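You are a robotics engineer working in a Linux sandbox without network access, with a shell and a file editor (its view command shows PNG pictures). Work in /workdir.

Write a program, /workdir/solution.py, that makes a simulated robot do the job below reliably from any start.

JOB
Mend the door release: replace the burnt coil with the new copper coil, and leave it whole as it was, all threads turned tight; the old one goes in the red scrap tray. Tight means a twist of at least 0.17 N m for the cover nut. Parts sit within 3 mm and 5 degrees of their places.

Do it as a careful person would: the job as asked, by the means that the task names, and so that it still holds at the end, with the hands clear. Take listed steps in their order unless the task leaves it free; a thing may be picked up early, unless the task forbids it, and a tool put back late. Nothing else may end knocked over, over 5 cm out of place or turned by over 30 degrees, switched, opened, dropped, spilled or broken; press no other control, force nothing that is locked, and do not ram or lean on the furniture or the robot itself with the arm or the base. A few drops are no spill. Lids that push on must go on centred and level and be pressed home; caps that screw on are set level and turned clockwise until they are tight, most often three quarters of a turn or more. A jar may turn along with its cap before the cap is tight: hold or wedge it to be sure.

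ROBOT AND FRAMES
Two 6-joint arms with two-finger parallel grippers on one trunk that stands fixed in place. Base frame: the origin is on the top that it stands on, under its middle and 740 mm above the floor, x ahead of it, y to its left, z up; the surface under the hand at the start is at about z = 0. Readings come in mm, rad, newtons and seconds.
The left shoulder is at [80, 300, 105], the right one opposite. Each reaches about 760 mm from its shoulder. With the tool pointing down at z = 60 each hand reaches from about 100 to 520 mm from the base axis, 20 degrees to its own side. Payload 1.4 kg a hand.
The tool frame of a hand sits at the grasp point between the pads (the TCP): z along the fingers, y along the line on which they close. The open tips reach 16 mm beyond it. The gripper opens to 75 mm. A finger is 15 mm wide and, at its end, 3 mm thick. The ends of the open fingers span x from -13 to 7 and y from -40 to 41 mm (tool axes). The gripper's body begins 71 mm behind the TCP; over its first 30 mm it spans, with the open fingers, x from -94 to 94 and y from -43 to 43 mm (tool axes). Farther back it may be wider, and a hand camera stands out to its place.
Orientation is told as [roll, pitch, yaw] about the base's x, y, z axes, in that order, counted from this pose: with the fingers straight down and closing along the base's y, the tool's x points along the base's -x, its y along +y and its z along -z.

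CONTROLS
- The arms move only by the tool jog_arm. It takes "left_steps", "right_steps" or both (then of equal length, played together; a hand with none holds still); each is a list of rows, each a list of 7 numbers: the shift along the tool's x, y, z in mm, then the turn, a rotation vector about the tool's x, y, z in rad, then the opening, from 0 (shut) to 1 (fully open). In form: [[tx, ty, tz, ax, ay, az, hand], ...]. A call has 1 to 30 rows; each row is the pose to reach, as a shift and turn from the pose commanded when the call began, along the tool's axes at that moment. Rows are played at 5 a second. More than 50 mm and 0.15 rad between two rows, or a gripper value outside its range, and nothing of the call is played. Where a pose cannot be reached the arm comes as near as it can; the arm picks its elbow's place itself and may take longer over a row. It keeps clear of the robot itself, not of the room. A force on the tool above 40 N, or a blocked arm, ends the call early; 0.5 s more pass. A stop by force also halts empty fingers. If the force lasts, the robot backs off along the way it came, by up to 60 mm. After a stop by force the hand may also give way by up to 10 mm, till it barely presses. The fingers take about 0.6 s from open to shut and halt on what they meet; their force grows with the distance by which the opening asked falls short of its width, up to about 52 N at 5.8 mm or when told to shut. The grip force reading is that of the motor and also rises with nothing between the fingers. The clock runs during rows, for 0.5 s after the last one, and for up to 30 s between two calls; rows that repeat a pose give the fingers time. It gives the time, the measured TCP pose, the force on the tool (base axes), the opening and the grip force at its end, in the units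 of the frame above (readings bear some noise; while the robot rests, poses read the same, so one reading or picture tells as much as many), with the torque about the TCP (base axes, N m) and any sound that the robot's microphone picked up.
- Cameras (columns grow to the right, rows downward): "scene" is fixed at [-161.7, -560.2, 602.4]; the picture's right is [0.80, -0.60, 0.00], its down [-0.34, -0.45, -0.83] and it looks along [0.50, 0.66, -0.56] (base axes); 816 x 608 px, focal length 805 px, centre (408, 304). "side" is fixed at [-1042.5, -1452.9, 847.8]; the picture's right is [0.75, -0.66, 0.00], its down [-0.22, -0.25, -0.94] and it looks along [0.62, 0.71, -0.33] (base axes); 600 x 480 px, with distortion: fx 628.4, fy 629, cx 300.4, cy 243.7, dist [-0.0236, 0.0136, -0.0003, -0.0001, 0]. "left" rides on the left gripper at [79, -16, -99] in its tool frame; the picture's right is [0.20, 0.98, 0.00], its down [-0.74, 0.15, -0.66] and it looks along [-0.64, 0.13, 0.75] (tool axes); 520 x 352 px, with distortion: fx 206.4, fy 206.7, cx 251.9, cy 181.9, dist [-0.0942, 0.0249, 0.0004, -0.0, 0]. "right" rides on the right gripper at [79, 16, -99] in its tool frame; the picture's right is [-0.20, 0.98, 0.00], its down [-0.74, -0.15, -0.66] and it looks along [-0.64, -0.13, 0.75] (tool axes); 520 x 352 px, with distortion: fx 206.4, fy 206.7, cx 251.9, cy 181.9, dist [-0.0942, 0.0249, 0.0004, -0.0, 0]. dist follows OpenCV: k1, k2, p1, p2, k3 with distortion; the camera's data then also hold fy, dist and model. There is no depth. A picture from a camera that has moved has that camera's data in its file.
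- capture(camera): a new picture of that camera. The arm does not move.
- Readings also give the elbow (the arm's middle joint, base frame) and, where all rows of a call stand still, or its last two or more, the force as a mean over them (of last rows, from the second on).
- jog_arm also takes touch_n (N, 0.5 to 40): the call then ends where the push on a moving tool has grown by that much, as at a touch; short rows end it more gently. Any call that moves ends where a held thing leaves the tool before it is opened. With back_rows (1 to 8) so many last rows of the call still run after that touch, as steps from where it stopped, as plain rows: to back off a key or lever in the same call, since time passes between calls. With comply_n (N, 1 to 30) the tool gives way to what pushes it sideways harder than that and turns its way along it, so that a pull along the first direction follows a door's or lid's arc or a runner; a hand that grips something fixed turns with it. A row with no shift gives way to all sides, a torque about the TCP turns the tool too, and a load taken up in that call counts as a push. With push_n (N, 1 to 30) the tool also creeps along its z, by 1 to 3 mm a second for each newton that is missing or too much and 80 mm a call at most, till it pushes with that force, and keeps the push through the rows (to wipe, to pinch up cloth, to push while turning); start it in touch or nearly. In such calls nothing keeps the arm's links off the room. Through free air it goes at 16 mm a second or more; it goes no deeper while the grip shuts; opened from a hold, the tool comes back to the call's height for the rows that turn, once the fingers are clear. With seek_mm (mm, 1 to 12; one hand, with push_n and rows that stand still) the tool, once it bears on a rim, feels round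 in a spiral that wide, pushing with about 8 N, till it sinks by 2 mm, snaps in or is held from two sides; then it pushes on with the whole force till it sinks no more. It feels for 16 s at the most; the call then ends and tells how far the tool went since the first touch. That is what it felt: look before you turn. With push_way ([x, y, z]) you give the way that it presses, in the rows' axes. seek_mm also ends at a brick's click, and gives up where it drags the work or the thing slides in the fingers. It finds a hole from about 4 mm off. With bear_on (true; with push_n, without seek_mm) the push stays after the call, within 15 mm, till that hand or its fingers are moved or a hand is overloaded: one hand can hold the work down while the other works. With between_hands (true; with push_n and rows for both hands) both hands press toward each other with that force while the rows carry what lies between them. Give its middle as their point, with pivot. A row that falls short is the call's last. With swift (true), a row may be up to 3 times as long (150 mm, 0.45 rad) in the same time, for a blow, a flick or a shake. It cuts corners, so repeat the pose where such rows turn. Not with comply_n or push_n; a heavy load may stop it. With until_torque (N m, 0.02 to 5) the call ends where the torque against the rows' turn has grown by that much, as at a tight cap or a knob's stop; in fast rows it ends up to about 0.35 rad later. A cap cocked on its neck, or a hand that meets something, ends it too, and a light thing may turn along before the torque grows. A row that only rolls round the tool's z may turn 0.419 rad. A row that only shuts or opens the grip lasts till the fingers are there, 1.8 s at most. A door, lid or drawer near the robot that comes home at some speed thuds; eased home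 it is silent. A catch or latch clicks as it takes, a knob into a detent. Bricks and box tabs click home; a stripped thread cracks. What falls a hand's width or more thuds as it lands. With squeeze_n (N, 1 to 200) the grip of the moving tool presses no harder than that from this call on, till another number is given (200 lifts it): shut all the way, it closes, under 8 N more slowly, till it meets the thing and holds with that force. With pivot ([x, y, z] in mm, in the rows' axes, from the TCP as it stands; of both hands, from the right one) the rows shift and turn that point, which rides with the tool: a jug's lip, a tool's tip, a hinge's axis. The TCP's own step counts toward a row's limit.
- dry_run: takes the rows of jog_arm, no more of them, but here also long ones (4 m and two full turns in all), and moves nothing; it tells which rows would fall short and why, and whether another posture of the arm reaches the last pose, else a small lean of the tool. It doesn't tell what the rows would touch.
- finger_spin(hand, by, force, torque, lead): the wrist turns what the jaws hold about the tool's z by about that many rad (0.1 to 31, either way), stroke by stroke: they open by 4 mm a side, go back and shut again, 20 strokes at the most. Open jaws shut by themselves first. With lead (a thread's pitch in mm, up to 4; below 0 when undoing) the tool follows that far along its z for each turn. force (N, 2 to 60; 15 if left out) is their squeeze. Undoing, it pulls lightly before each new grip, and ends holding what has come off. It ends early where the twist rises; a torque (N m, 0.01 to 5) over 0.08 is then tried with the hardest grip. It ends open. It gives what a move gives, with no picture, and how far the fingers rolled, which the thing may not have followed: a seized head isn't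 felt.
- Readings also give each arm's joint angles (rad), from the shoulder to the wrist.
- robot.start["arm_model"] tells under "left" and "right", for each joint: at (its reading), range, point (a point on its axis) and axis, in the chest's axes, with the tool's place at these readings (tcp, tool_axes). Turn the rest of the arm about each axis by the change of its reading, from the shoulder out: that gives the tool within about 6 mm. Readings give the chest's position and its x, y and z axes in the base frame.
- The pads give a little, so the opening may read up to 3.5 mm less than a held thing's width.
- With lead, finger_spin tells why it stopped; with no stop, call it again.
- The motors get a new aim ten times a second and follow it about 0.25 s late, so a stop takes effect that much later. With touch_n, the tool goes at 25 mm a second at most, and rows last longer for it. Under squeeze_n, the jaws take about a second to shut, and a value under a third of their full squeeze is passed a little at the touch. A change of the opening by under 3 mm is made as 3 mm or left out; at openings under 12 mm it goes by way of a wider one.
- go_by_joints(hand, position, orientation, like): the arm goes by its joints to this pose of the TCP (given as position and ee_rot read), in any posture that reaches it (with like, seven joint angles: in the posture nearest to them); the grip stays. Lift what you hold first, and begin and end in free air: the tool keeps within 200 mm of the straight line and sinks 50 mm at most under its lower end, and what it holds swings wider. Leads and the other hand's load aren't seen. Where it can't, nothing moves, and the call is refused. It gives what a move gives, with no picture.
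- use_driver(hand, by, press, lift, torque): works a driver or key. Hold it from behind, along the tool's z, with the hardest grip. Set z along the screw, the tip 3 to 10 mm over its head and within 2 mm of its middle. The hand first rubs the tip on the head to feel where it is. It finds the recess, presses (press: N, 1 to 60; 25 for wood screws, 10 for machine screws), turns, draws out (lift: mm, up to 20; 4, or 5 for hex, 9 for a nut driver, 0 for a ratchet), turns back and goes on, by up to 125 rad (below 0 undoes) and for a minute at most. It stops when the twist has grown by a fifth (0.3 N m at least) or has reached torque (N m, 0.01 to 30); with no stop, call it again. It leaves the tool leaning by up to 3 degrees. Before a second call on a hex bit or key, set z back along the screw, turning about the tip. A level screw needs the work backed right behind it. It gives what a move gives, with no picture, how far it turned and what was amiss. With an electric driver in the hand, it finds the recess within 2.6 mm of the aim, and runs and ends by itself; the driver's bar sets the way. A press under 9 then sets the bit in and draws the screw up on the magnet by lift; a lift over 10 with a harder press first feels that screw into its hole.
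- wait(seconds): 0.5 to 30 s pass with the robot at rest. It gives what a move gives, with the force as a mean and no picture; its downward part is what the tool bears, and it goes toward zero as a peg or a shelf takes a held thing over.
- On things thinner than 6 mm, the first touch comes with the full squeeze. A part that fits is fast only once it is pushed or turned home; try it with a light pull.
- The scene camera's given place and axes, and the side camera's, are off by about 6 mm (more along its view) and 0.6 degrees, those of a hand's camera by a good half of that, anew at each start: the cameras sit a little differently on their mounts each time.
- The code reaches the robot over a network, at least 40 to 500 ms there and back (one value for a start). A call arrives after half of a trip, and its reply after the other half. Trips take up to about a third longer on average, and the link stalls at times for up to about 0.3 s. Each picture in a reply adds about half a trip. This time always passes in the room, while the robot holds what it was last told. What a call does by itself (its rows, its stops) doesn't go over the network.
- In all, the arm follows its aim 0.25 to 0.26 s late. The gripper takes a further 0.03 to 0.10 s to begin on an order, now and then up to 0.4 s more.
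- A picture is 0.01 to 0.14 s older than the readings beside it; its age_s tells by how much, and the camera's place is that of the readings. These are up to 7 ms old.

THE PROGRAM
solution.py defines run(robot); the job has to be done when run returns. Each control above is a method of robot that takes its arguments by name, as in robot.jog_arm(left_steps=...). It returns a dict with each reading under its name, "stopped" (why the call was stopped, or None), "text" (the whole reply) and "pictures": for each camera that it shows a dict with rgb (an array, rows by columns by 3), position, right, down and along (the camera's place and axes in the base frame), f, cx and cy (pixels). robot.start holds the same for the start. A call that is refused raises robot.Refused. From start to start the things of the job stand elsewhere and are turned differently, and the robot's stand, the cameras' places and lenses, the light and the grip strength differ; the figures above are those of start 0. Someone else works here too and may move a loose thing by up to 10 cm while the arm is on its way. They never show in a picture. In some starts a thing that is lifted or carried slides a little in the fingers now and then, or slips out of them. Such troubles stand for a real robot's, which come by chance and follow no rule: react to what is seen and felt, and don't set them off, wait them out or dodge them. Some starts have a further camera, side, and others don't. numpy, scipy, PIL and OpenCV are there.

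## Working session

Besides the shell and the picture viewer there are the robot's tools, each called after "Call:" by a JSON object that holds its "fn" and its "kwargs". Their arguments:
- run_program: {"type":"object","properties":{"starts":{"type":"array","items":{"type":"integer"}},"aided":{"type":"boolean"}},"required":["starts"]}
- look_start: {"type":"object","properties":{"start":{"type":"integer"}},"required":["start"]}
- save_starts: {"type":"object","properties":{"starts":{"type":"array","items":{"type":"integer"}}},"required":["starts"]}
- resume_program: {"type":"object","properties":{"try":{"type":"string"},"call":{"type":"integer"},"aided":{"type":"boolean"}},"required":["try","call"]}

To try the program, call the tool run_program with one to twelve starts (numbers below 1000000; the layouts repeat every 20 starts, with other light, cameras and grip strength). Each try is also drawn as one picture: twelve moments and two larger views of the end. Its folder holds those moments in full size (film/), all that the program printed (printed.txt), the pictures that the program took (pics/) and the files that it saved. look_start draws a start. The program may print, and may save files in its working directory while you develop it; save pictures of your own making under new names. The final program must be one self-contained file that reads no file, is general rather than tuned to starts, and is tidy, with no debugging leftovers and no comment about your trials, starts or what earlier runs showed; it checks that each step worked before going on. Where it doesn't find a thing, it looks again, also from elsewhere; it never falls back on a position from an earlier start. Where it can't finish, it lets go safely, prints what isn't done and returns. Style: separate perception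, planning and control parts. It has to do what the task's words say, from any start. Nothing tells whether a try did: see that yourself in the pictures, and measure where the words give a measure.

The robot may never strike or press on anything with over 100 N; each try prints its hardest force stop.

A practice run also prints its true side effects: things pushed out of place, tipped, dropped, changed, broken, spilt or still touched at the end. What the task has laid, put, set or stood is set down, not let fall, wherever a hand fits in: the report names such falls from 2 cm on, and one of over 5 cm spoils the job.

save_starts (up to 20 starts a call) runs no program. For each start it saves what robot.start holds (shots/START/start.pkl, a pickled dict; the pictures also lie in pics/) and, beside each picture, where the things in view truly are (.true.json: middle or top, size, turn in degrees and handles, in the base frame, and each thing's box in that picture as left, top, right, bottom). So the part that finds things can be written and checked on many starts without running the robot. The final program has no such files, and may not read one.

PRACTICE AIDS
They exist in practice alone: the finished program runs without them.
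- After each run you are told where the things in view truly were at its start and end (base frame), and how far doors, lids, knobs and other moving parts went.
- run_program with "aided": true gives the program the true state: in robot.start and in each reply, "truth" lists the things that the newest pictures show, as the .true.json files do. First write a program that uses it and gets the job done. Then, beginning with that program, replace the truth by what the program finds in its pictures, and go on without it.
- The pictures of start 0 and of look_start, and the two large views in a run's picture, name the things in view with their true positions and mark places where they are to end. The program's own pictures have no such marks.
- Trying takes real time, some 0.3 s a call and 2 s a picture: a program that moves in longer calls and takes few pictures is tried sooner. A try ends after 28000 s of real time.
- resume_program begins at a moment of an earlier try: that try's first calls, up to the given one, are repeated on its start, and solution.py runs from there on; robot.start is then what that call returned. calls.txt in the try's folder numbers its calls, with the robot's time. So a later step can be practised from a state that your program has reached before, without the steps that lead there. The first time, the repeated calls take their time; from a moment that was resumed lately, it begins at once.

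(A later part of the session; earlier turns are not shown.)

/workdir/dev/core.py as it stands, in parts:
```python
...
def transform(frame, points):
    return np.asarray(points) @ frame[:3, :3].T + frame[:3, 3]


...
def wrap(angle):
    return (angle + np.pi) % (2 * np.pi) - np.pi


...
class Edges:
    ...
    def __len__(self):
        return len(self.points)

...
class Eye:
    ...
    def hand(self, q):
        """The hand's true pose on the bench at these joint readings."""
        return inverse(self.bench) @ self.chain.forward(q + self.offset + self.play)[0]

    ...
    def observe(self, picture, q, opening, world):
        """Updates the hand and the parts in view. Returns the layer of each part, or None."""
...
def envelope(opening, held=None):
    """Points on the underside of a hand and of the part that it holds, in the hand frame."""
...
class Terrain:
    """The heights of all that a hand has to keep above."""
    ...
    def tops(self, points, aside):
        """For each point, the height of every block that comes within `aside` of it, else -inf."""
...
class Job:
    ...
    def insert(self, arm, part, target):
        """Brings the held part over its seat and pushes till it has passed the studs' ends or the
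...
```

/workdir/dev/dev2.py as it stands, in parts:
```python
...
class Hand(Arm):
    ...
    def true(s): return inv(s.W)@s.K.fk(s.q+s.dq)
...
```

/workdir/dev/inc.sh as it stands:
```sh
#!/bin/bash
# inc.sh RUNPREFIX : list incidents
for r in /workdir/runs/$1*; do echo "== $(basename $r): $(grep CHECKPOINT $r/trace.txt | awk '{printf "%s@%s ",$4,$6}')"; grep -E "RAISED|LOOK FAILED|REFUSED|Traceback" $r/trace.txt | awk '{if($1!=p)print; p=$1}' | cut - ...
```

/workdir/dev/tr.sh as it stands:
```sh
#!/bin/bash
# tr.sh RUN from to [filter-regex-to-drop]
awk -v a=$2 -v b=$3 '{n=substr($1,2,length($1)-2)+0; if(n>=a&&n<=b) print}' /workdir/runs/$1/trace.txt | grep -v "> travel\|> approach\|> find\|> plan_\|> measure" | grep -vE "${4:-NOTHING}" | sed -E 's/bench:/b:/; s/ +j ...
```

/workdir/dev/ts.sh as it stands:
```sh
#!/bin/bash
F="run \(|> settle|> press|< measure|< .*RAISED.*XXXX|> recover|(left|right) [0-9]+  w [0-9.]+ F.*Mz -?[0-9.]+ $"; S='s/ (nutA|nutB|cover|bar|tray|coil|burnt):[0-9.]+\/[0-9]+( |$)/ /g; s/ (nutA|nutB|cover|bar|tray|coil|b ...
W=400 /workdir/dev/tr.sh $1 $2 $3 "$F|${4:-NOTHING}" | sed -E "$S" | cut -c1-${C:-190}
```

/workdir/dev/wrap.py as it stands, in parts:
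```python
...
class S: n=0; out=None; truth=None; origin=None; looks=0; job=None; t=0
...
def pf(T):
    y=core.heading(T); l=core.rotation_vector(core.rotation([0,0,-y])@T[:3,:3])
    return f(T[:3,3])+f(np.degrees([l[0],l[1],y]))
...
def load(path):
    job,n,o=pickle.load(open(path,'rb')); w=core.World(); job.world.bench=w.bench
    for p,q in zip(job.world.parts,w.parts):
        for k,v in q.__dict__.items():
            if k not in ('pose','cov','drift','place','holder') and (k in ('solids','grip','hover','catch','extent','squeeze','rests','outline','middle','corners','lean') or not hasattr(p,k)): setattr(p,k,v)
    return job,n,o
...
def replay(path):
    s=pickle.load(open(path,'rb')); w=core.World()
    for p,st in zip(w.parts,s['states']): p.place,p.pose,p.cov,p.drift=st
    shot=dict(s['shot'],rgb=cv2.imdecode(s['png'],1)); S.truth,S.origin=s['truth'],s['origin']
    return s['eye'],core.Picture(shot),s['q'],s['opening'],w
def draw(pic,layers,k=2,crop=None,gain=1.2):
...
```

View /workdir/dev/a.png

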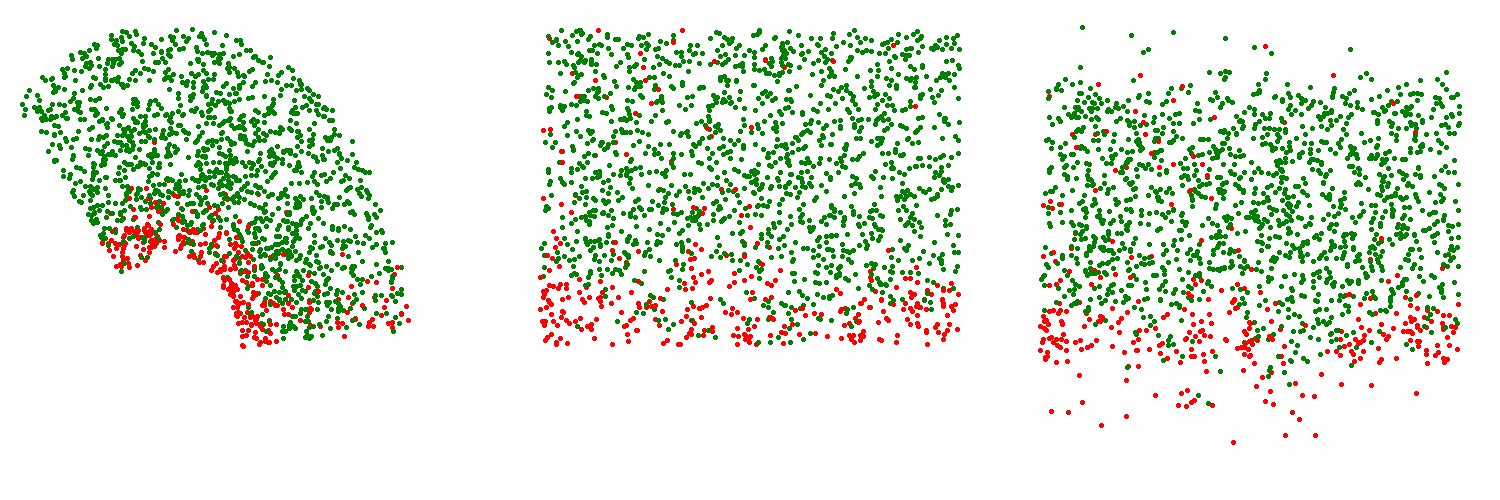

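```bash
cd /workdir && cat > dev/t51.py <<'E'
import sys; sys.path.insert(0,'/workdir/dev')
import numpy as np,pickle
from core import *
from scipy.optimize import minimize
np.set_printoptions(precision=0,suppress=True,linewidth=200)
D=[d for d in pickle.load(open('dev/dry.pkl','rb')) if 'joint' not in d[4]]
M=np.diag([1,-1,1,1.])
H=np.array([d[2] if d[0]=='left' else M@d[2]@M for d in D]); bad=np.array([d[3] for d in D])
def clear(p,n):
    pts=p[:3*n].reshape(n,3); R=p[3*n:]
    W=np.einsum('kij,nj->kni',H[:,:3,:3],pts)+H[:,None,:3,3]
    a=np.hypot(W[...,0]-60,W[...,1]-300)-R[0]; b=np.hypot(W[...,0],W[...,1])-R[1]
    return np.minimum(a,b).min(1)
def loss(p,n): 
    c=clear(p,n); return np.logaddexp(0,np.where(bad,c,-c)/6).mean()
for init in ([[0,0,90]],[[-90,0,90],[50,0,90]],[[-70,0,90],[50,0,90],[0,0,0]],[[-70,0,90],[0,50,90],[0,-50,90],[40,0,0]],[[-70,0,90],[0,50,90],[0,-50,90],[40,0,0],[50,0,150]]):
    n=len(init); p=np.r_[np.ravel(init),110,110.]
    for _ in range(3): p=minimize(loss,p,args=(n,),method='Powell').x
    c=clear(p,n); print(n,p,'loss %.3f'%loss(p,n),'wrong',((c<0)!=bad).sum(),'bad clear max',np.sort(c[bad])[-8:],'good min',np.sort(c[~bad])[:5])
E
python3 dev/t51.py
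```

```text
1 [ 15.  -4.  50. 132. 105.] loss 0.240 wrong 144 bad clear max [31. 33. 33. 33. 35. 48. 53. 59.] good min [-40. -40. -32. -30. -28.]
2 [ 10.  -7.  19.  25.  -0.  93. 127.  93.] loss 0.223 wrong 139 bad clear max [27. 29. 29. 33. 33. 40. 51. 52.] good min [-40. -36. -27. -26. -25.]
3 [  7. -11.  96.  20.  10.  46.  20. -11. -10. 120.  92.] loss 0.220 wrong 137 bad clear max [29. 29. 29. 32. 33. 35. 36. 38.] good min [-54. -50. -35. -34. -29.]
4 [-45. -21.  85.   7.  47.  25.  62. -20. 135.  16. -49. -24.  85.  54.] loss 0.194 wrong 128 bad clear max [24. 27. 29. 30. 31. 32. 32. 33.] good min [-60. -55. -39. -38. -37.]
5 [-58. -23.  94.   4.  56.  27.  69. -37. 143.  17. -58. -25.  59.  20. 120.  77.  44.] loss 0.188 wrong 117 bad clear max [23. 25. 30. 31. 32. 33. 35. 37.] good min [-60. -53. -45. -44. -36.]
```

```bash
cd /workdir && cat > dev/t51.py <<'E'
import sys; sys.path.insert(0,'/workdir/dev')
import numpy as np,pickle
from core import *
from scipy.optimize import minimize
np.set_printoptions(precision=0,suppress=True,linewidth=200)
D=[d for d in pickle.load(open('dev/dry.pkl','rb')) if 'joint' not in d[4]]
M=np.diag([1,-1,1,1.])
H=np.array([d[2] if d[0]=='left' else M@d[2]@M for d in D]); bad=np.array([d[3] for d in D])
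own=np.hypot(H[:,0,3]-60,H[:,1,3]-300)<215; own&=np.hypot(H[:,0,3],H[:,1,3])>170
print(own.sum(),bad[own].sum(),bad[~own].sum())
def clear(p,n,m,Hs,soft=0):
    pts=p[:4*n].reshape(n,4); ob=p[4*n:].reshape(m,4)
    W=np.einsum('kij,nj->kni',Hs[:,:3,:3],pts[:,:3])+Hs[:,None,:3,3]
    d=(np.linalg.norm(W[:,:,None]-ob[:,:3],axis=3)-pts[:,3][:,None]-ob[:,3]).reshape(len(Hs),-1)
    return d.min(1) if not soft else -soft*np.logaddexp.reduce(-d/soft,axis=1)
def loss(p,n,m,Hs,b,soft): 
    c=clear(p,n,m,Hs,soft); return np.logaddexp(0,np.where(b,c,-c)/4).mean()
rng=np.random.default_rng(0)
for pts,ob in (([[0,0,90,50]],[[60,300,90,70]]),([[-80,-16,100,30],[30,0,100,60],[0,0,0,30]],[[60,300,90,70]]),([[-80,-16,100,30],[0,70,90,30],[0,-70,90,30],[50,0,130,50],[0,0,0,30]],[[60,300,90,70]]),
   ([[-80,-16,100,30],[0,70,90,30],[0,-70,90,30],[50,0,130,50],[0,0,0,30]],[[60,300,40,60],[70,300,130,60]])):
    n,m=len(pts),len(ob); p=np.r_[np.ravel(pts),np.ravel(ob)].astype(float)
    for soft in (8,3,1): p=minimize(loss,p,args=(n,m,H[own],bad[own],soft),method='BFGS',options=dict(gtol=1e-6,maxiter=200)).x
    c=clear(p,n,m,H[own]); b=bad[own]; print(p.reshape(-1,4).tolist().__len__(),p.reshape(-1,4).round().astype(int).tolist(),'wrong',((c<0)!=b).sum(),'bad clear max',np.sort(c[b])[-8:],'good min',np.sort(c[~b])[:5])
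t=~own&(np.hypot(H[:,0,3],H[:,1,3])<175)
for h,b in sorted(zip(H[t],bad[t]),key=lambda x:np.hypot(*x[0][:2,3]))[::2]:
    if b: print(h[:3,3],'%.0f'%np.hypot(*h[:2,3]),end='; ')
E
python3 dev/t51.py
```

```text
1001 284 30
2 [[8, -5, 64, 81], [19, 305, 41, 101]] wrong 96 bad clear max [18. 20. 21. 23. 25. 28. 32. 44.] good min [-32. -25. -25. -22. -20.]
4 [[-97, -31, 67, 16], [28, -2, 51, 83], [-15, -27, -105, 24], [37, 296, 61, 73]] wrong 62 bad clear max [ 9.  9.  9.  9. 11. 14. 14. 18.] good min [-22. -19. -11. -10.  -8.]
6 [[-100, -32, 71, 7], [8, 36, 42, 36], [-7, -78, 52, 0], [60, -26, 138, 72], [25, -6, 18, 63], [41, 295, 66, 78]] wrong 57 bad clear max [ 8.  9.  9. 10. 11. 12. 14. 29.] good min [-15. -14. -13. -13. -13.]
7 [[-85, -25, 92, 8], [9, 43, 60, 21], [36, -7, 57, 60], [58, -22, 134, 49], [15, -4, 1, 39], [62, 225, -2, 54], [55, 301, 99, 72]] wrong 36 bad clear max [ 4.  4.  4.  6.  6.  7. 11. 14.] good min [-6. -6. -5. -4. -3.]
[88. 22. 43.] 91; [89. 22. 54.] 92; [96. 10. 38.] 97; [85. 52. 50.] 100; [95. 36. 38.] 101; [104.   4.  46.] 104; [76. 82. 43.] 112; [111.  45.  58.] 120; [120.  22.  38.] 122; [98. 78. 31.] 125; [125.  42.  48.] 132; [111.  77.  48.] 135; [122.  73.  24.] 142; [100. 123.  57.] 158; [117. 115.  24.] 164; 
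```

```bash
cd /workdir && cat >> dev/t51.py <<'E'
print()
def full(v): return np.array([v[0],0,v[1],v[2], v[3],0,v[4],v[5], 60,300,v[6],0])
v=np.array([-90,85,90,30,60,150,70.])
for soft in (8,3,1): v=minimize(lambda v:loss(full(v),2,1,H[own],bad[own],soft),v,method='BFGS',options=dict(gtol=1e-6)).x
c=clear(full(v),2,1,H[own]); b=bad[own]; print(v,'wrong',((c<0)!=b).sum(),np.sort(c[b])[-12:],np.sort(c[~b])[:8])
for lo in range(-30,40,10): s=(c>lo)&(c<lo+10); print(lo,s.sum(),'%.2f'%b[s].mean())
E
sed -i 's/^for pts,ob in (/for pts,ob in () and (/' dev/t51.py; python3 dev/t51.py | tail -9; C=200 dev/ts.sh 029_start131 300 335 | tail -50
```

```text
[88. 22. 43.] 91; [89. 22. 54.] 92; [96. 10. 38.] 97; [85. 52. 50.] 100; [95. 36. 38.] 101; [104.   4.  46.] 104; [76. 82. 43.] 112; [111.  45.  58.] 120; [120.  22.  38.] 122; [98. 78. 31.] 125; [125.  42.  48.] 132; [111.  77.  48.] 135; [122.  73.  24.] 142; [100. 123.  57.] 158; [117. 115.  24.] 164; 
[-94.  66.  79.  20.  40. 138.  56.] wrong 87 [14. 14. 18. 19. 20. 21. 22. 23. 26. 26. 27. 46.] [-21. -20. -18. -17. -16. -16. -16. -13.]
-30 67 0.97
-20 77 0.88
-10 75 0.60
0 92 0.29
10 71 0.17
20 94 0.06
30 91 0.00
[317] < travel RAISED the left arm fell short of a pose
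[317] < pick RAISED the left arm fell short of a pose
[317] RECOVER step 9 call 317
[318] left 6  w 56.3 F [0.3, -0.2, -0.8] Mz 0.01 
[318] < plan_pick <8.95 left (0.0 -10.6 21.1)(0.0 54.5 -90.0) 57.30>
[318] < plan_pick <8.95 left (0.0 -10.6 21.1)(0.0 54.5 -90.0) 57.30>
[318] > pick  coil left (0.0 -10.6 21.1)(0.0 54.5 -90.0) 57.30
[319] left 9  w 56.3 F [0.2, -1.2, -1.1] Mz 0.04 ["left hand out of reach, approached as far as the arm can: row 4 (row 4: the arm would meet the robot's body; short by 2.0 mm and 0.122 rad)"]
[320]     go_by_joints left 0 {'hand': 'left', 'position': [263.8, 306.8, 62.5], 'orientation': [-0.015, -0.424, -0.038], 'like': [-0.059, -0.487, 0.0, 2.452, 0.756, 1.515, -0.089]} w 56.3 F [0.9, 0.5
[320] < travel RAISED the left arm fell short of a pose
[320] < pick RAISED the left arm fell short of a pose
[320] RECOVER step 9 call 320
[321] left 6  w 56.3 F [0.6, 0.7, 0.0] Mz 0.0 
[321] < plan_pick <8.95 left (0.0 -10.6 21.1)(0.0 54.5 -90.0) 57.30>
[321] < plan_pick <8.95 left (0.0 -10.6 21.1)(0.0 54.5 -90.0) 57.30>
[321] > pick  coil left (0.0 -10.6 21.1)(0.0 54.5 -90.0) 57.30
[322] left 9  w 56.3 F [-0.8, -0.6, -0.1] Mz 0.04 ["left hand out of reach, approached as far as the arm can: row 4 (row 4: the arm would meet the robot's body; short by 2.0 mm and 0.122 rad)"]
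[323]     go_by_joints left 0 {'hand': 'left', 'position': [263.8, 306.9, 62.6], 'orientation': [-0.015, -0.426, -0.038], 'like': [-0.059, -0.487, 0.0, 2.452, 0.756, 1.515, -0.089]} w 56.3 F [-0.1, 0.
[323] < travel RAISED the left arm fell short of a pose
[323] < pick RAISED the left arm fell short of a pose
[323] RECOVER step 9 call 323
[324] left 6  w 56.3 F [0.6, -0.5, -0.3] Mz 0.01 
[324] < plan_pick <8.95 left (0.0 -10.6 21.1)(0.0 54.5 -90.0) 57.30>
[324] < plan_pick <8.95 left (0.0 -10.6 21.1)(0.0 54.5 -90.0) 57.30>
[324] > pick  coil left (0.0 -10.6 21.1)(0.0 54.5 -90.0) 57.30
[325] left 9  w 56.3 F [-0.7, -0.2, 0.9] Mz 0.01 ["left hand out of reach, approached as far as the arm can: row 4 (row 4: the arm would meet the robot's body; short by 4.0 mm and 0.122 rad)"]
[326]     go_by_joints left 0 {'hand': 'left', 'position': [263.9, 306.8, 62.5], 'orientation': [-0.015, -0.426, -0.038], 'like': [-0.059, -0.487, 0.0, 2.452, 0.756, 1.515, -0.089]} w 56.3 F [0.2, -0.
[326] < travel RAISED the left arm fell short of a pose
[326] < pick RAISED the left arm fell short of a pose
[326] RECOVER step 9 call 326
[327] left 6  w 56.3 F [0.8, 0.3, -0.4] Mz 0.0 
[327] < plan_pick <8.95 left (0.0 -10.6 21.1)(0.0 54.5 -90.0) 57.30>
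[327] < plan_pick <8.95 left (0.0 -10.6 21.1)(0.0 54.5 -90.0) 57.30>
[327] > pick  coil left (0.0 -10.6 21.1)(0.0 54.5 -90.0) 57.30
[328] left 9  w 56.3 F [1.0, -1.0, -0.1] Mz 0.02 ["left hand out of reach, approached as far as the arm can: row 4 (row 4: the arm would meet the robot's body; short by 2.0 mm and 0.122 rad)"]
[328] REFUSED go_by_joints it found no way there; nothing moved
[328] RECOVER step 9 call 328
[329] left 8  w 56.3 F [-4.5, 3.3, -3.9] Mz -0.12 
[329] > rest  left
[330] left 12  w 75.0 F [-5.9, -1.5, -5.0] Mz 0.08 ['left hand out of reach, approached as far as the arm can: row 9 (row 9: joint 4 at its end (1 is at the shoulder); short by 4.0 mm and 0.017 rad)']
[331]     go_by_joints left 0 {'hand': 'left', 'position': [300.0, 325.1, 147.9], 'orientation': [0.124, 0.047, 0.489], 'like': [-0.106, 0.12, 0.0, 1.621, 1.489, 1.669, 0.384]} w 75.0 F [-0.3, 0.0, -0
[331] < travel RAISED the left arm fell short of a pose
[331] < rest RAISED the left arm fell short of a pose
[331] RECOVER step 9 call 331
[332] left 6  w 75.0 F [0.1, -0.2, 0.2] Mz 0.01 
[332] > rest  left
[333] left 9  w 75.0 F [6.2, -0.9, 4.1] Mz 0.07 
[333] left offset (0 -1 6 -40 12 -38) bench (294.4 63.0 -2.8)(0.1 0.4 0.2) origin [285.  60.   0.] lead (4 19 12 27 20 5) (-13 -20 -20 -22 -21 -21)
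[333] right offset (16 18 -19 -96 -12 -16) bench (307.2 69.5 -2.7)(0.0 0.0 1.5) origin [285.  60.   0.] lead (7 16 17 20 19 15) (-7 -30 -19 -21 -20 -14)
[333] WALL 04:29:42
```

```bash
cd /workdir && awk '/^class Eye/,0' src/3_perception.py | grep -v "^$" | head -230
```

```text
class Eye:
    """A hand's camera, and a Kalman filter on where that hand truly is.
    Its state is the steady error of each joint's reading, the play that changes as the joints
    move, and the error of the bench's pose in the robot's frame.
    """
    OFFSET = variance(0.012, 0.015, 0.02, 0.04, 0.04, 0.04)
    PLAY = variance(0.004, 0.004, 0.004, 0.005, 0.005, 0.005)
    BENCH = variance(15, 15, 2, 0.002, 0.002, 0.06)
    FIT = variance(0.15, 0.15, 0.15, 0.001, 0.001, 0.001)
    def __init__(self, chain, mount, q):
        self.chain, self.mount, self.last_q = chain, mount, q
        self.forget_bench()
    def forget_bench(self):
        self.bench, self.bench_found = np.eye(4), False
        self.offset, self.play = np.zeros(6), np.zeros(6)
        self.cov = np.kron(np.diag([1, 0, 0]), self.OFFSET) + np.kron(np.diag([0, 1, 0]), self.PLAY)
        self.cov[12:, 12:] = self.BENCH
    def hand(self, q):
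        """The hand's true pose on the bench at these joint readings."""
        return inverse(self.bench) @ self.chain.forward(q + self.offset + self.play)[0]
    def calibrate(self, picture, opening):
        """Finds the camera's place on the hand from the outline of the open fingers."""
        hand = inverse(self.mount)
        fingers = Layer(gripper_solids(opening), hand, rides=False)
        backdrop = [box((-900, 900), (-900, 900), (-61, -60), (255, 255, 255), trust=0),
                    box((199, 200), (-900, 900), (-900, 900), (255, 255, 255), trust=0)]
        align(picture, [fingers], hand[:3, 2], variance(3, 3, 3, 0.003, 0.003, 0.003),
              [Layer(backdrop, hand)])
        if fingers.quality > GOOD_FIT:
            self.mount = inverse(fingers.pose)
        return fingers.quality > GOOD_FIT
    def find_bench(self, picture, q, opening, world):
        """Finds the release with no earlier knowledge of where it stands."""
        ground = inverse(self.hand(q) @ self.mount)
        table = Layer([box((-900, 900), (-900, 900), (0, BOARD_TOP), BOARD, trust=0)], ground)
        release = [solid.moved(part.pose) for part in world.standing() if part.place == 'mounted'
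                   for solid in part.solids] + world.bench[2:]
        view = View(picture, ground, release, [table, self._gripper(opening)])
        places = np.c_[grid(np.arange(160, 470, 42), np.arange(-252, 260, 42)), np.zeros(104)]
        trials = []
        for bench in view.sweep(places, [level(yaw=yaw) for yaw in spaced(-0.28, 0.28, 0.07)], 5):
            self.bench = bench
            found, sought = self._support(self._fit(picture, q, opening, world, 1.0)[0])
            trials.append((found / (sought + 10), bench))
        support, self.bench = max(trials, key=lambda trial: trial[0], default=(0.0, self.bench))
        self.bench_found = support > GOOD_FIT and self.observe(picture, q, opening, world) is not None
        if not self.bench_found:
            self.forget_bench()
        return self.bench_found
    def observe(self, picture, q, opening, world):
        """Updates the hand and the parts in view. Returns the layer of each part, or None."""
        kept = 0.8 * np.exp(-np.abs(q - self.last_q) / 0.3)
        decay = np.r_[np.ones(6), kept, np.ones(6)]
        self.play, self.cov = self.play * kept, self.cov * np.outer(decay, decay)
        self.cov[6:12, 6:12] += self.PLAY * (1 - kept ** 2)
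        self.cov[:6, :6] += np.diag(4e-6 * np.abs(q - self.last_q) + 1e-8)
        self.last_q = q
        for doubt in (1.0, 3.0):
            layers, camera, cov = self._fit(picture, q, opening, world, doubt)
            found, sought = self._support(layers)
            if found >= GOOD_FIT * (sought - 10):
                break
        else:
            return None
        self.cov[6:12, 6:12] += self.PLAY * (doubt ** 2 - 1)
        self._absorb(q, layers['bench'].pose, cov + self.FIT)
        for part in world.held():
            layers[part] = self._recheck_held(picture, part, layers, opening)
        for part in world.standing() + world.held():
            if layers[part].quality > GOOD_FIT:
                part.pose = part.pose @ twist(layers[part].offset)
                part.cov = layers[part].fitted_cov
        return layers
    def view(self, picture, q, opening, world, part):
        """Makes ready to seek a part in a picture that has been observed."""
        ground = inverse(self.hand(q) @ self.mount)
        screens = [layer for other, layer in self._layers(ground, world).items() if other is not part]
        screens += [Layer([twin.shroud], ground @ twin.pose)
                    for twin in world.standing(part) if twin.name == part.name]
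        screens += [Layer(board_rim(), ground), self._gripper(opening)]
        return View(picture, ground, part.solids, screens)
    def _gripper(self, opening):
        return Layer(gripper_solids(opening, swell=1.2, trust=-1), inverse(self.mount), rides=True)
    def _layers(self, ground, world):
        layers = {'bench': Layer(world.bench, ground)}
        for part in world.standing():
            layers[part] = Layer(part.solids, ground @ part.pose, part.cov + part.drift)
        for part in world.held():
            layers[part] = Layer(part.solids, inverse(self.mount) @ part.pose, part.cov + part.drift,
                                 rides=True)
        return layers
    def _fit(self, picture, q, opening, world, doubt):
        layers = self._layers(inverse(self.hand(q) @ self.mount), world)
        cov = self.cov.copy()
        cov[6:12, 6:12] += self.PLAY * (doubt ** 2 - 1)
        effect = self._effect(q)
        return (layers, *align(picture, list(layers.values()), layers['bench'].pose[:3, 2],
                               effect @ cov @ effect.T, [self._gripper(opening)]))
    @staticmethod
    def _support(layers):
        """The edges found and sought on the standing things, but for loose ones that have gone."""
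        fixed = [layer for part, layer in layers.items() if part == 'bench'
                 or part.place == 'mounted' or (not layer.rides and layer.quality > GOOD_FIT)]
        return sum(layer.found for layer in fixed), sum(layer.sought for layer in fixed)
    def _recheck_held(self, picture, part, layers, opening):
        """Fits a held part again as if it had slid, and keeps that fit if it is clearly better."""
        steady = layers[part]
        slid = Layer(part.solids, steady.expected, in_axes(part.pose, SLIDE), rides=True)
        screens = [layer for layer in layers.values() if layer is not steady]
        align(picture, [slid], layers['bench'].pose[:3, 2],
              screens=screens + [self._gripper(opening)])
        return slid if slid.quality > steady.quality + 0.12 else steady
    def _effect(self, q):
        """How the state's errors twist the scene in the camera's frame."""
        hand, jacobian = self.chain.forward(q + self.offset + self.play)
        local = np.kron(np.eye(2), hand[:3, :3].T) @ jacobian
        joints = -adjoint(inverse(self.mount)) @ local
        return np.hstack([joints, joints, adjoint(inverse(hand @ self.mount) @ self.bench)])
    def _absorb(self, q, ground, cov):
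        """Moves the state so that the bench lies at `ground` in the camera's frame."""
        effect = self._effect(q)
        expected = effect @ self.cov @ effect.T
        gain = self.cov @ effect.T @ np.linalg.inv(expected)
        for _ in range(3):
            change = gain @ untwist(ground @ self.hand(q) @ self.mount)
            self.offset, self.play = self.offset + change[:6], self.play + change[6:12]
            self.bench = self.bench @ twist(change[12:])
        self.cov = self.cov - gain @ (expected - cov) @ gain.T
```

```bash
cd /workdir && python3 - <<'E'
import json,glob
for k in range(20):
    t=json.load(open(glob.glob(f'shots/{k}/pics/*scene*.true.json')[0]))
    t=t if isinstance(t,list) else t.get('things',t)
    d={x['name']:x for x in t}
    c=d.get('copper coil'); v=d.get('release cover')
    print(k,v and (v.get('centre') or v.get('middle')),c and (c.get('centre') or c.get('middle')),end=' | ')
E
C=170 dev/ts.sh 029_start131 186 196 | tail -22;  dev/inc.sh 029_start134
```

```text
0 [335.0, 10.0, 41.0] [308.0, 304.0, 22.0] | 1 [235.0, 60.0, 41.0] [306.0, 328.0, 22.0] | 2 [235.0, 110.0, 41.0] [276.0, 381.0, 22.0] | 3 [285.0, 10.0, 41.0] [400.0, 200.0, 22.0] | 4 [285.0, 60.0, 41.0] [402.0, 213.0, 22.0] | 5 [335.0, 10.0, 41.0] [452.0, 192.0, 22.0] | 6 [335.0, 10.0, 41.0] [288.0, 269.0, 22.0] | 7 [285.0, -40.0, 41.0] [264.0, 230.0, 22.0] | 8 [285.0, 60.0, 41.0] [250.0, 366.0, 22.0] | 9 [335.0, -40.0, 41.0] [443.0, 231.0, 22.0] | 10 [335.0, 110.0, 41.0] [447.0, 262.0, 22.0] | 11 [285.0, 60.0, 41.0] [329.0, 367.0, 22.0] | 12 [235.0, -90.0, 41.0] [258.0, 182.0, 22.0] | 13 [335.0, -90.0, 41.0] [452.0, -12.0, 22.0] | 14 [335.0, 10.0, 41.0] [382.0, 268.0, 22.0] | 15 [285.0, 60.0, 41.0] [344.0, 352.0, 22.0] | 16 [335.0, 10.0, 41.0] [445.0, 121.0, 22.0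] | 17 [335.0, 60.0, 41.0] [377.0, 386.0, 22.0] | 18 [285.0, 60.0, 41.0] [253.0, 291.0, 22.0] | 19 [335.0, 10.0, 41.0] [327.0, 312.0, 22.0] | [187] look (1.7 0.9 53.9)(0.5 0.2 -90.5)  b:0.71/122 
[188] left 4 {'squeeze_n': 28} w 53.8 F [1.5, -1.2, 0.7] Mz 0.05 
[189] left 12  w 53.8 F [0.9, -0.8, -4.7] Mz 0.0 
[190] look (3.1 -1.1 116.3)(0.3 0.2 -90.6)  b:0.90/153 cover:0.83/58HELD(0.7 -0.1 -33.9)(-0.3 0.2 0.4)at(3.2 -1.7 82.5)(-0.1 0.4 -90.2)err(0.2 0.2 -0.5)
[190] > park  cover
[190] < plan_parking (95.4 78.5 8.0)(0.0 0.0 -90.2)
[190] INJECT drop cover at (82.2 67.0 50.2)(-0.0 0.1 -90.0)
[191] left 14  w 67.9 F [0.0, 0.2, 0.9] Mz -0.04 ['stopped in row 11 (left hand): the force on the tool passed its limit at 40 N (the readings are from after the stop)']
[191] < travel RAISED stopped in row 11 (left hand): the force on the tool passed its limit at 40 N (the readings are from after the stop)
[191] < park RAISED stopped in row 11 (left hand): the force on the tool passed its limit at 40 N (the readings are from after the stop)
[191] RECOVER step 6 call 191
[192] left 6  w 0.0 F [-2.0, 1.1, -1.2] Mz 0.0 
[192] < travel RAISED the cover slipped out of the left hand
[192] < recover RAISED the cover slipped out of the left hand
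[192] RECOVER step 6 call 192
[193] left 4  w 21.1 F [0.7, -0.1, 0.9] Mz 0.01 
[194] left 9  w 21.1 F [1.2, 0.5, -4.7] Mz -0.04 
[195] left 18  w 74.6 F [9.6, -5.1, 2.9] Mz -0.09 
[196] look (84.2 81.0 134.5)(-0.3 -0.5 0.1)  b:0.82/167 
[196] > seek_fallen  left  cover 
[196] > locate  cover   
[196] < locate ev47 q0.92 (62.6 56.2 8.0)up(0.00 -0.00 1.00)
== 029_start134: 0@0 1@7 2@14 3@14 4@14 5@100 6@189 7@224 8@241 9@364 10@401 11@431 12@460 13@597 14@696 
[199] < travel RAISED the cover slipped out of the right hand
[249] < travel RAISED the burnt coil slipped out of the right hand
[265] < pick RAISED the jaws do not have the burnt coil squarely
[306] < travel RAISED the burnt coil slipped out of the right hand
[319] < approach RAISED stopped in row 5 (right hand): the force on the tool passed its limit at 40 N (the rea
[326] < settle RAISED the right hand does not settle at the burnt coil
```

```bash
cd /workdir && C=210 dev/ts.sh 029_start134 300 345 | grep -vE "^\[[0-9]+\] (left|right) [0-9]+  w|> spot|> locate" | head -70
```

```text
[300] look (-92.4 -87.4 33.0)(0.0 0.1 88.8)  b:0.72/137 
[302] look (-90.5 -89.9 33.7)(0.3 0.0 88.4)  b:0.69/127 
[303] right 4 {'squeeze_n': 28} w 27.8 F [-1.7, -1.3, 0.4] Mz 0.01 
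[305] look (-90.0 -89.2 45.7)(0.1 0.1 88.5)  b:0.69/141 burnt:0.67/88HELD(1.4 13.6 -13.1)(-90.5 0.9 -179.6)at(-103.5 -87.4 32.6)(-90.7 0.7 -91.2)err(-0.9 -0.8 -0.6)tilt90
[305] > park  burnt 
[305] < plan_parking (-79.6 -204.2 21.0)(-90.0 -0.0 178.4)
[306] < travel RAISED the burnt coil slipped out of the right hand
[306] < park RAISED the burnt coil slipped out of the right hand
[306] RECOVER step 8 call 306
[310] look (-83.7 -167.2 137.1)(0.4 -0.5 0.4)  b:0.77/364 bar:0.95/111 
[310] > seek_fallen  right  burnt 
[310] < locate ev97 q0.85 (-89.4 -130.7 21.0)up(-0.00 1.00 -0.00)
[312] look (-77.0 -141.6 68.2)(-0.2 -0.5 -57.1)  b:0.75/128 
[314] look (-79.1 -140.1 69.6)(-0.0 0.5 58.0)  b:0.71/94 
[314] < locate ev379 q0.84 (-89.3 -131.1 21.0)up(0.00 1.00 -0.00)
[314] < plan_pick <15.48 right (0.0 -10.6 21.1)(0.0 -54.5 90.0) 46.30>
[314] < plan_pick <15.48 right (0.0 -10.6 21.1)(0.0 -54.5 90.0) 46.30>
[314] > pick  burnt right (0.0 -10.6 21.1)(0.0 -54.5 90.0) 46.30
[316] look (-52.2 -160.2 77.3)(0.3 35.2 -39.6)  b:0.71/384 burnt:0.88/86
[318] look (-69.2 -151.2 41.1)(-1.4 34.8 -41.4)  b:0.80/249 
[319] < approach RAISED stopped in row 5 (right hand): the force on the tool passed its limit at 40 N (the readings are from after the stop)
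[319] < settle RAISED stopped in row 5 (right hand): the force on the tool passed its limit at 40 N (the readings are from after the stop)
[319] < pick RAISED stopped in row 5 (right hand): the force on the tool passed its limit at 40 N (the readings are from after the stop)
[319] RECOVER step 8 call 319
[320] < plan_pick <14.98 right (0.0 -10.6 21.1)(0.0 -54.5 90.0) 57.30>
[320] < plan_pick <14.98 right (0.0 -10.6 21.1)(0.0 -54.5 90.0) 57.30>
[320] > pick  burnt right (0.0 -10.6 21.1)(0.0 -54.5 90.0) 57.30
[322] look (-52.7 -157.9 65.1)(0.4 35.6 -39.3)  b:0.73/320 
[324] look (-68.8 -149.0 41.2)(-1.0 34.9 -40.9)  b:0.78/236 
[326] look (-69.1 -146.2 40.2)(-0.5 34.8 -40.5)  b:0.80/238 
[326] < settle RAISED the right hand does not settle at the burnt coil
[326] < pick RAISED the right hand does not settle at the burnt coil
[326] RECOVER step 8 call 326
[327] < plan_pick <15.53 right (0.0 -10.6 21.1)(0.0 54.5 -90.0) 57.30>
[327] < plan_pick <15.53 right (0.0 -10.6 21.1)(0.0 54.5 -90.0) 57.30>
[327] > pick  burnt right (0.0 -10.6 21.1)(0.0 54.5 -90.0) 57.30
[330] look (-57.8 -157.5 65.2)(1.9 -32.6 136.8)  b:0.79/174 bar:0.85/37 coil:0.54/27err(0.4 1.8 -0.4) tray:0.33/7err(5.0 -3.0 -0.8)
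[332] look (-71.9 -144.3 30.2)(0.4 -34.7 139.0)  b:0.78/131 coil:0.46/15err(0.5 1.8 -0.4) tray:0.22/11err(5.0 -3.0 -0.8)
[333] right 4 {'squeeze_n': 28} w 35.7 F [-1.5, -1.3, -0.3] Mz -0.03 
[335] look (-71.7 -144.4 51.2)(0.4 -34.7 139.0)  b:0.79/152 burnt:0.88/52HELD(13.5 -0.1 -20.6)(-55.4 -0.1 90.1)at(-88.9 -129.4 41.9)(-90.1 -0.6 -131.2)err(-1.7 -0.3 -0.1)tilt90 coil:0.49/28err(0.6 1.8 -0.4)
[335] > park  burnt 
[335] < plan_parking (-83.4 -155.5 12.4)(-19.8 -0.0 -130.9)
[337] look (-88.4 -154.6 46.8)(0.1 34.5 138.8)  b:0.72/184 burnt:0.86/89HELD(13.4 -0.1 -20.6)(-55.3 -0.1 90.0)at(-87.9 -154.9 22.3)(-20.9 -0.2 -131.3)err(-0.2 -1.1 -1.0)tilt21 tray:0.47/44err(5.1 -2.4 -0.8)
[338] > put_down  right burnt (-83.4 -155.5 12.4)(-19.8 -0.0 -130.9)
[340] look (-83.7 -154.2 35.7)(0.1 35.9 139.5)  b:0.75/168 burnt:0.85/89HELD(13.4 -0.1 -20.6)(-55.4 -0.2 90.0)at(-82.7 -154.9 11.2)(-19.5 -0.2 -130.6)err(-0.2 -0.8 -1.0)tilt19 tray:0.45/38err(5.1 -2.4 -0.8)
[344] look (-80.7 -158.1 137.4)(0.4 -0.1 0.0)  b:0.77/385 bar:0.97/111 tray:0.51/114err(5.0 -2.0 -0.8)
[344] > seek_fallen  right  burnt 
[344] < locate ev87 q0.76 (-83.7 -154.3 8.0)up(0.00 -0.00 1.00)
```

```bash
cd /workdir && grep -E "^\[(2[4-9][0-9]|3[0-3][0-9])\] look" runs/029_start134/trace.txt | grep -oE "^\[[0-9]+\]|tray:[^ ]*( [^ ]* [^ ]*\))?" | tr '\n' ' '; echo; grep -E "^\[(319|323|325)\]  " runs/029_start134/trace.txt | cut -c1-260; cat > dev/t52.py <<'E'
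import sys; sys.path.insert(0,'/workdir/dev')
import wrap,pickle,numpy as np,cv2
from core import *
ims=[]
for n in (324,326):
    eye,pic,q,op,w=wrap.replay(f'runs/029_start134/look_{n:04d}.pkl')
    L=eye.observe(pic,q,op,w); H=eye.hand(q); print(wrap.pf(H))
    for k,p in zip(wrap.KEY,w.parts): print('  ',k,p.place,wrap.pf(p.pose))
    class A: pass
    a=A(); a.eye=eye
    T=Terrain(w,a,w.burnt); E=envelope(op); P=transform(H,E)
    for aside in (10,4,0):
        d=T.tops(P,aside).max(1)-P[:,2]; i=d.argmax(); print(aside,d[i].round(1),E[i],P[i].round(1))
    print([ (t['name'],np.round(np.array(t['centre'])-wrap.S.origin,1),t.get('tilt')) for t in wrap.S.truth])
    ims.append(wrap.draw(pic,L.values(),k=1))
cv2.imwrite('dev/a.png',np.hstack(ims))
E
python3 dev/t52.py; ls runs/029_start134/film | head -20
```

```text
[241] [243] [245] [247] [254] tray:0.62/107err(-0.1 -1.6 -0.8) [256] [258] [260] [262] [264] [269] [271] tray:0.73/59err(-0.1 -1.5 -0.8) [274] [276] [278] [280] [283] [285] [288] [292] tray:0.86/102err(0.1 -1.4 -0.8) [294] [296] tray:0.74/90 [298] [300] [302] [305] [310] tray:0.85/113 [312] [314] tray:0.57/136 [316] [318] [322] [324] [326] [330] tray:0.33/7err(5.0 -3.0 -0.8) [332] tray:0.22/11err(5.0 -3.0 -0.8) [335] [337] tray:0.47/44err(5.1 -2.4 -0.8) 
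[319]     jog_arm right 8  t 1029.0 w 45.8 F [-0.5, 0.4, 1.8] Mz 0.15 ['stopped in row 5 (right hand): the force on the tool passed its limit at 40 N (the readings are from after the stop); the commanded pose is now the measured one']
[323]     jog_arm right 10  t 1036.8 w 57.1 F [7.1, -4.5, 15.4] Mz 0.42 
[323]     track right run (56 20 150 -175 -20 67) err (-8 -12 -29 43 15 6) lag (20 40 54 -71 -45 5) mm (3.5 -3.0 8.7)
[325]     jog_arm right 8  t 1039.6 w 57.1 F [10.3, -4.6, 17.5] Mz 0.6 
[325]     track right run (23 20 48 -64 -20 23) err (-6 -14 -22 36 12 11) lag (22 48 57 -75 -49 -3) mm (2.6 -2.2 7.9)
00_0s.png
01_66s.png
02_125s.png
03_190s.png
04_273s.png
05_431s.png
06_627s.png
07_1006s.png
08_1178s.png
09_1376s.png
10_1699s.png
11_1944s.pngTraceback (most recent call last):
  File "/workdir/dev/t52.py", line 6, in <module>
    eye,pic,q,op,w=wrap.replay(f'runs/029_start134/look_{n:04d}.pkl')
                   ^^^^^^^^^^^
AttributeError: 'function' object has no attribute 'replay'
```

```bash
cd /workdir && sed -i 's/^from core import \*/from core import *\nimport wrap/' dev/t52.py && python3 dev/t52.py
```

```text
(-68.8 -149.0 41.2)(-1.0 34.9 -40.9)
   nutA loose (0.9 103.1 8.0)(0.0 0.0 74.3)
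   nutB loose (-79.9 -30.1 8.0)(0.0 0.0 164.4)
   cover loose (95.4 -53.4 8.0)(0.0 0.0 -90.5)
   bar loose (-69.9 56.2 8.0)(0.0 0.0 -89.5)
   burnt loose (-89.1 -130.8 21.0)(-90.0 0.0 -129.8)
   coil loose (47.3 259.8 8.0)(0.0 0.0 48.1)
   tray loose (20.0 -276.0 8.0)(0.0 0.0 90.0)
10 -2.5 [ 54.   -28.55  32.  ] [ -39.9 -211.5   37. ]
4 -4.5 [ 62.   -28.55  40.  ] [ -31.4 -218.7   39. ]
0 -11.3 [ 61.44 -28.55  48.  ] [ -28.2 -221.3   45.8]
[('copper coil', array([ 47., 258.,  22.]), 0), ('coil retainer', array([-69.,  56.,  13.]), 0), ('release cover', array([ 95., -53.,  29.]), 0), ('cover nut', array([  1., 103.,  16.]), 0), ('cover nut', array([-80., -30.,  16.]), 0), ('burnt coil', array([ -78., -139.,   21.]), 90), ('release body', array([  0., -30.,  40.]), 0), ('red scrap tray', array([  17., -274.,   25.]), 3), ('repair board', array([ 20., -10.,   8.]), 0), ('release leaflet', array([298.,  11., 133.]), 0)]
(-69.1 -146.2 40.2)(-0.5 34.8 -40.5)
   nutA loose (0.9 103.1 8.0)(0.0 0.0 74.3)
   nutB loose (-80.0 -30.2 8.0)(0.0 0.0 164.7)
   cover loose (95.4 -53.4 8.0)(0.0 0.0 -90.5)
   bar loose (-69.9 56.2 8.0)(0.0 0.0 -89.5)
   burnt loose (-89.2 -130.8 21.0)(-90.0 0.0 -129.5)
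   coil loose (47.3 259.8 8.0)(0.0 0.0 48.1)
   tray loose (20.0 -276.0 8.0)(0.0 0.0 90.0)
10 5.4 [ 7.8  38.75  8.  ] [ -35.6 -123.7   42. ]
4 -5.4 [ 70.   -28.55  48.  ] [ -22.8 -222.9   39.9]
0 -5.4 [ 70.   -28.55  48.  ] [ -22.8 -222.9   39.9]
[('copper coil', array([ 47., 258.,  22.]), 0), ('coil retainer', array([-69.,  56.,  13.]), 0), ('release cover', array([ 95., -53.,  29.]), 0), ('cover nut', array([  1., 103.,  16.]), 0), ('cover nut', array([-80., -30.,  16.]), 0), ('burnt coil', array([ -78., -139.,   21.]), 90), ('release body', array([  0., -30.,  40.]), 0), ('red scrap tray', array([  15., -274.,   24.]), 3), ('repair board', array([ 20., -10.,   8.]), 0), ('release leaflet', array([298.,  11., 133.]), 0)]
```

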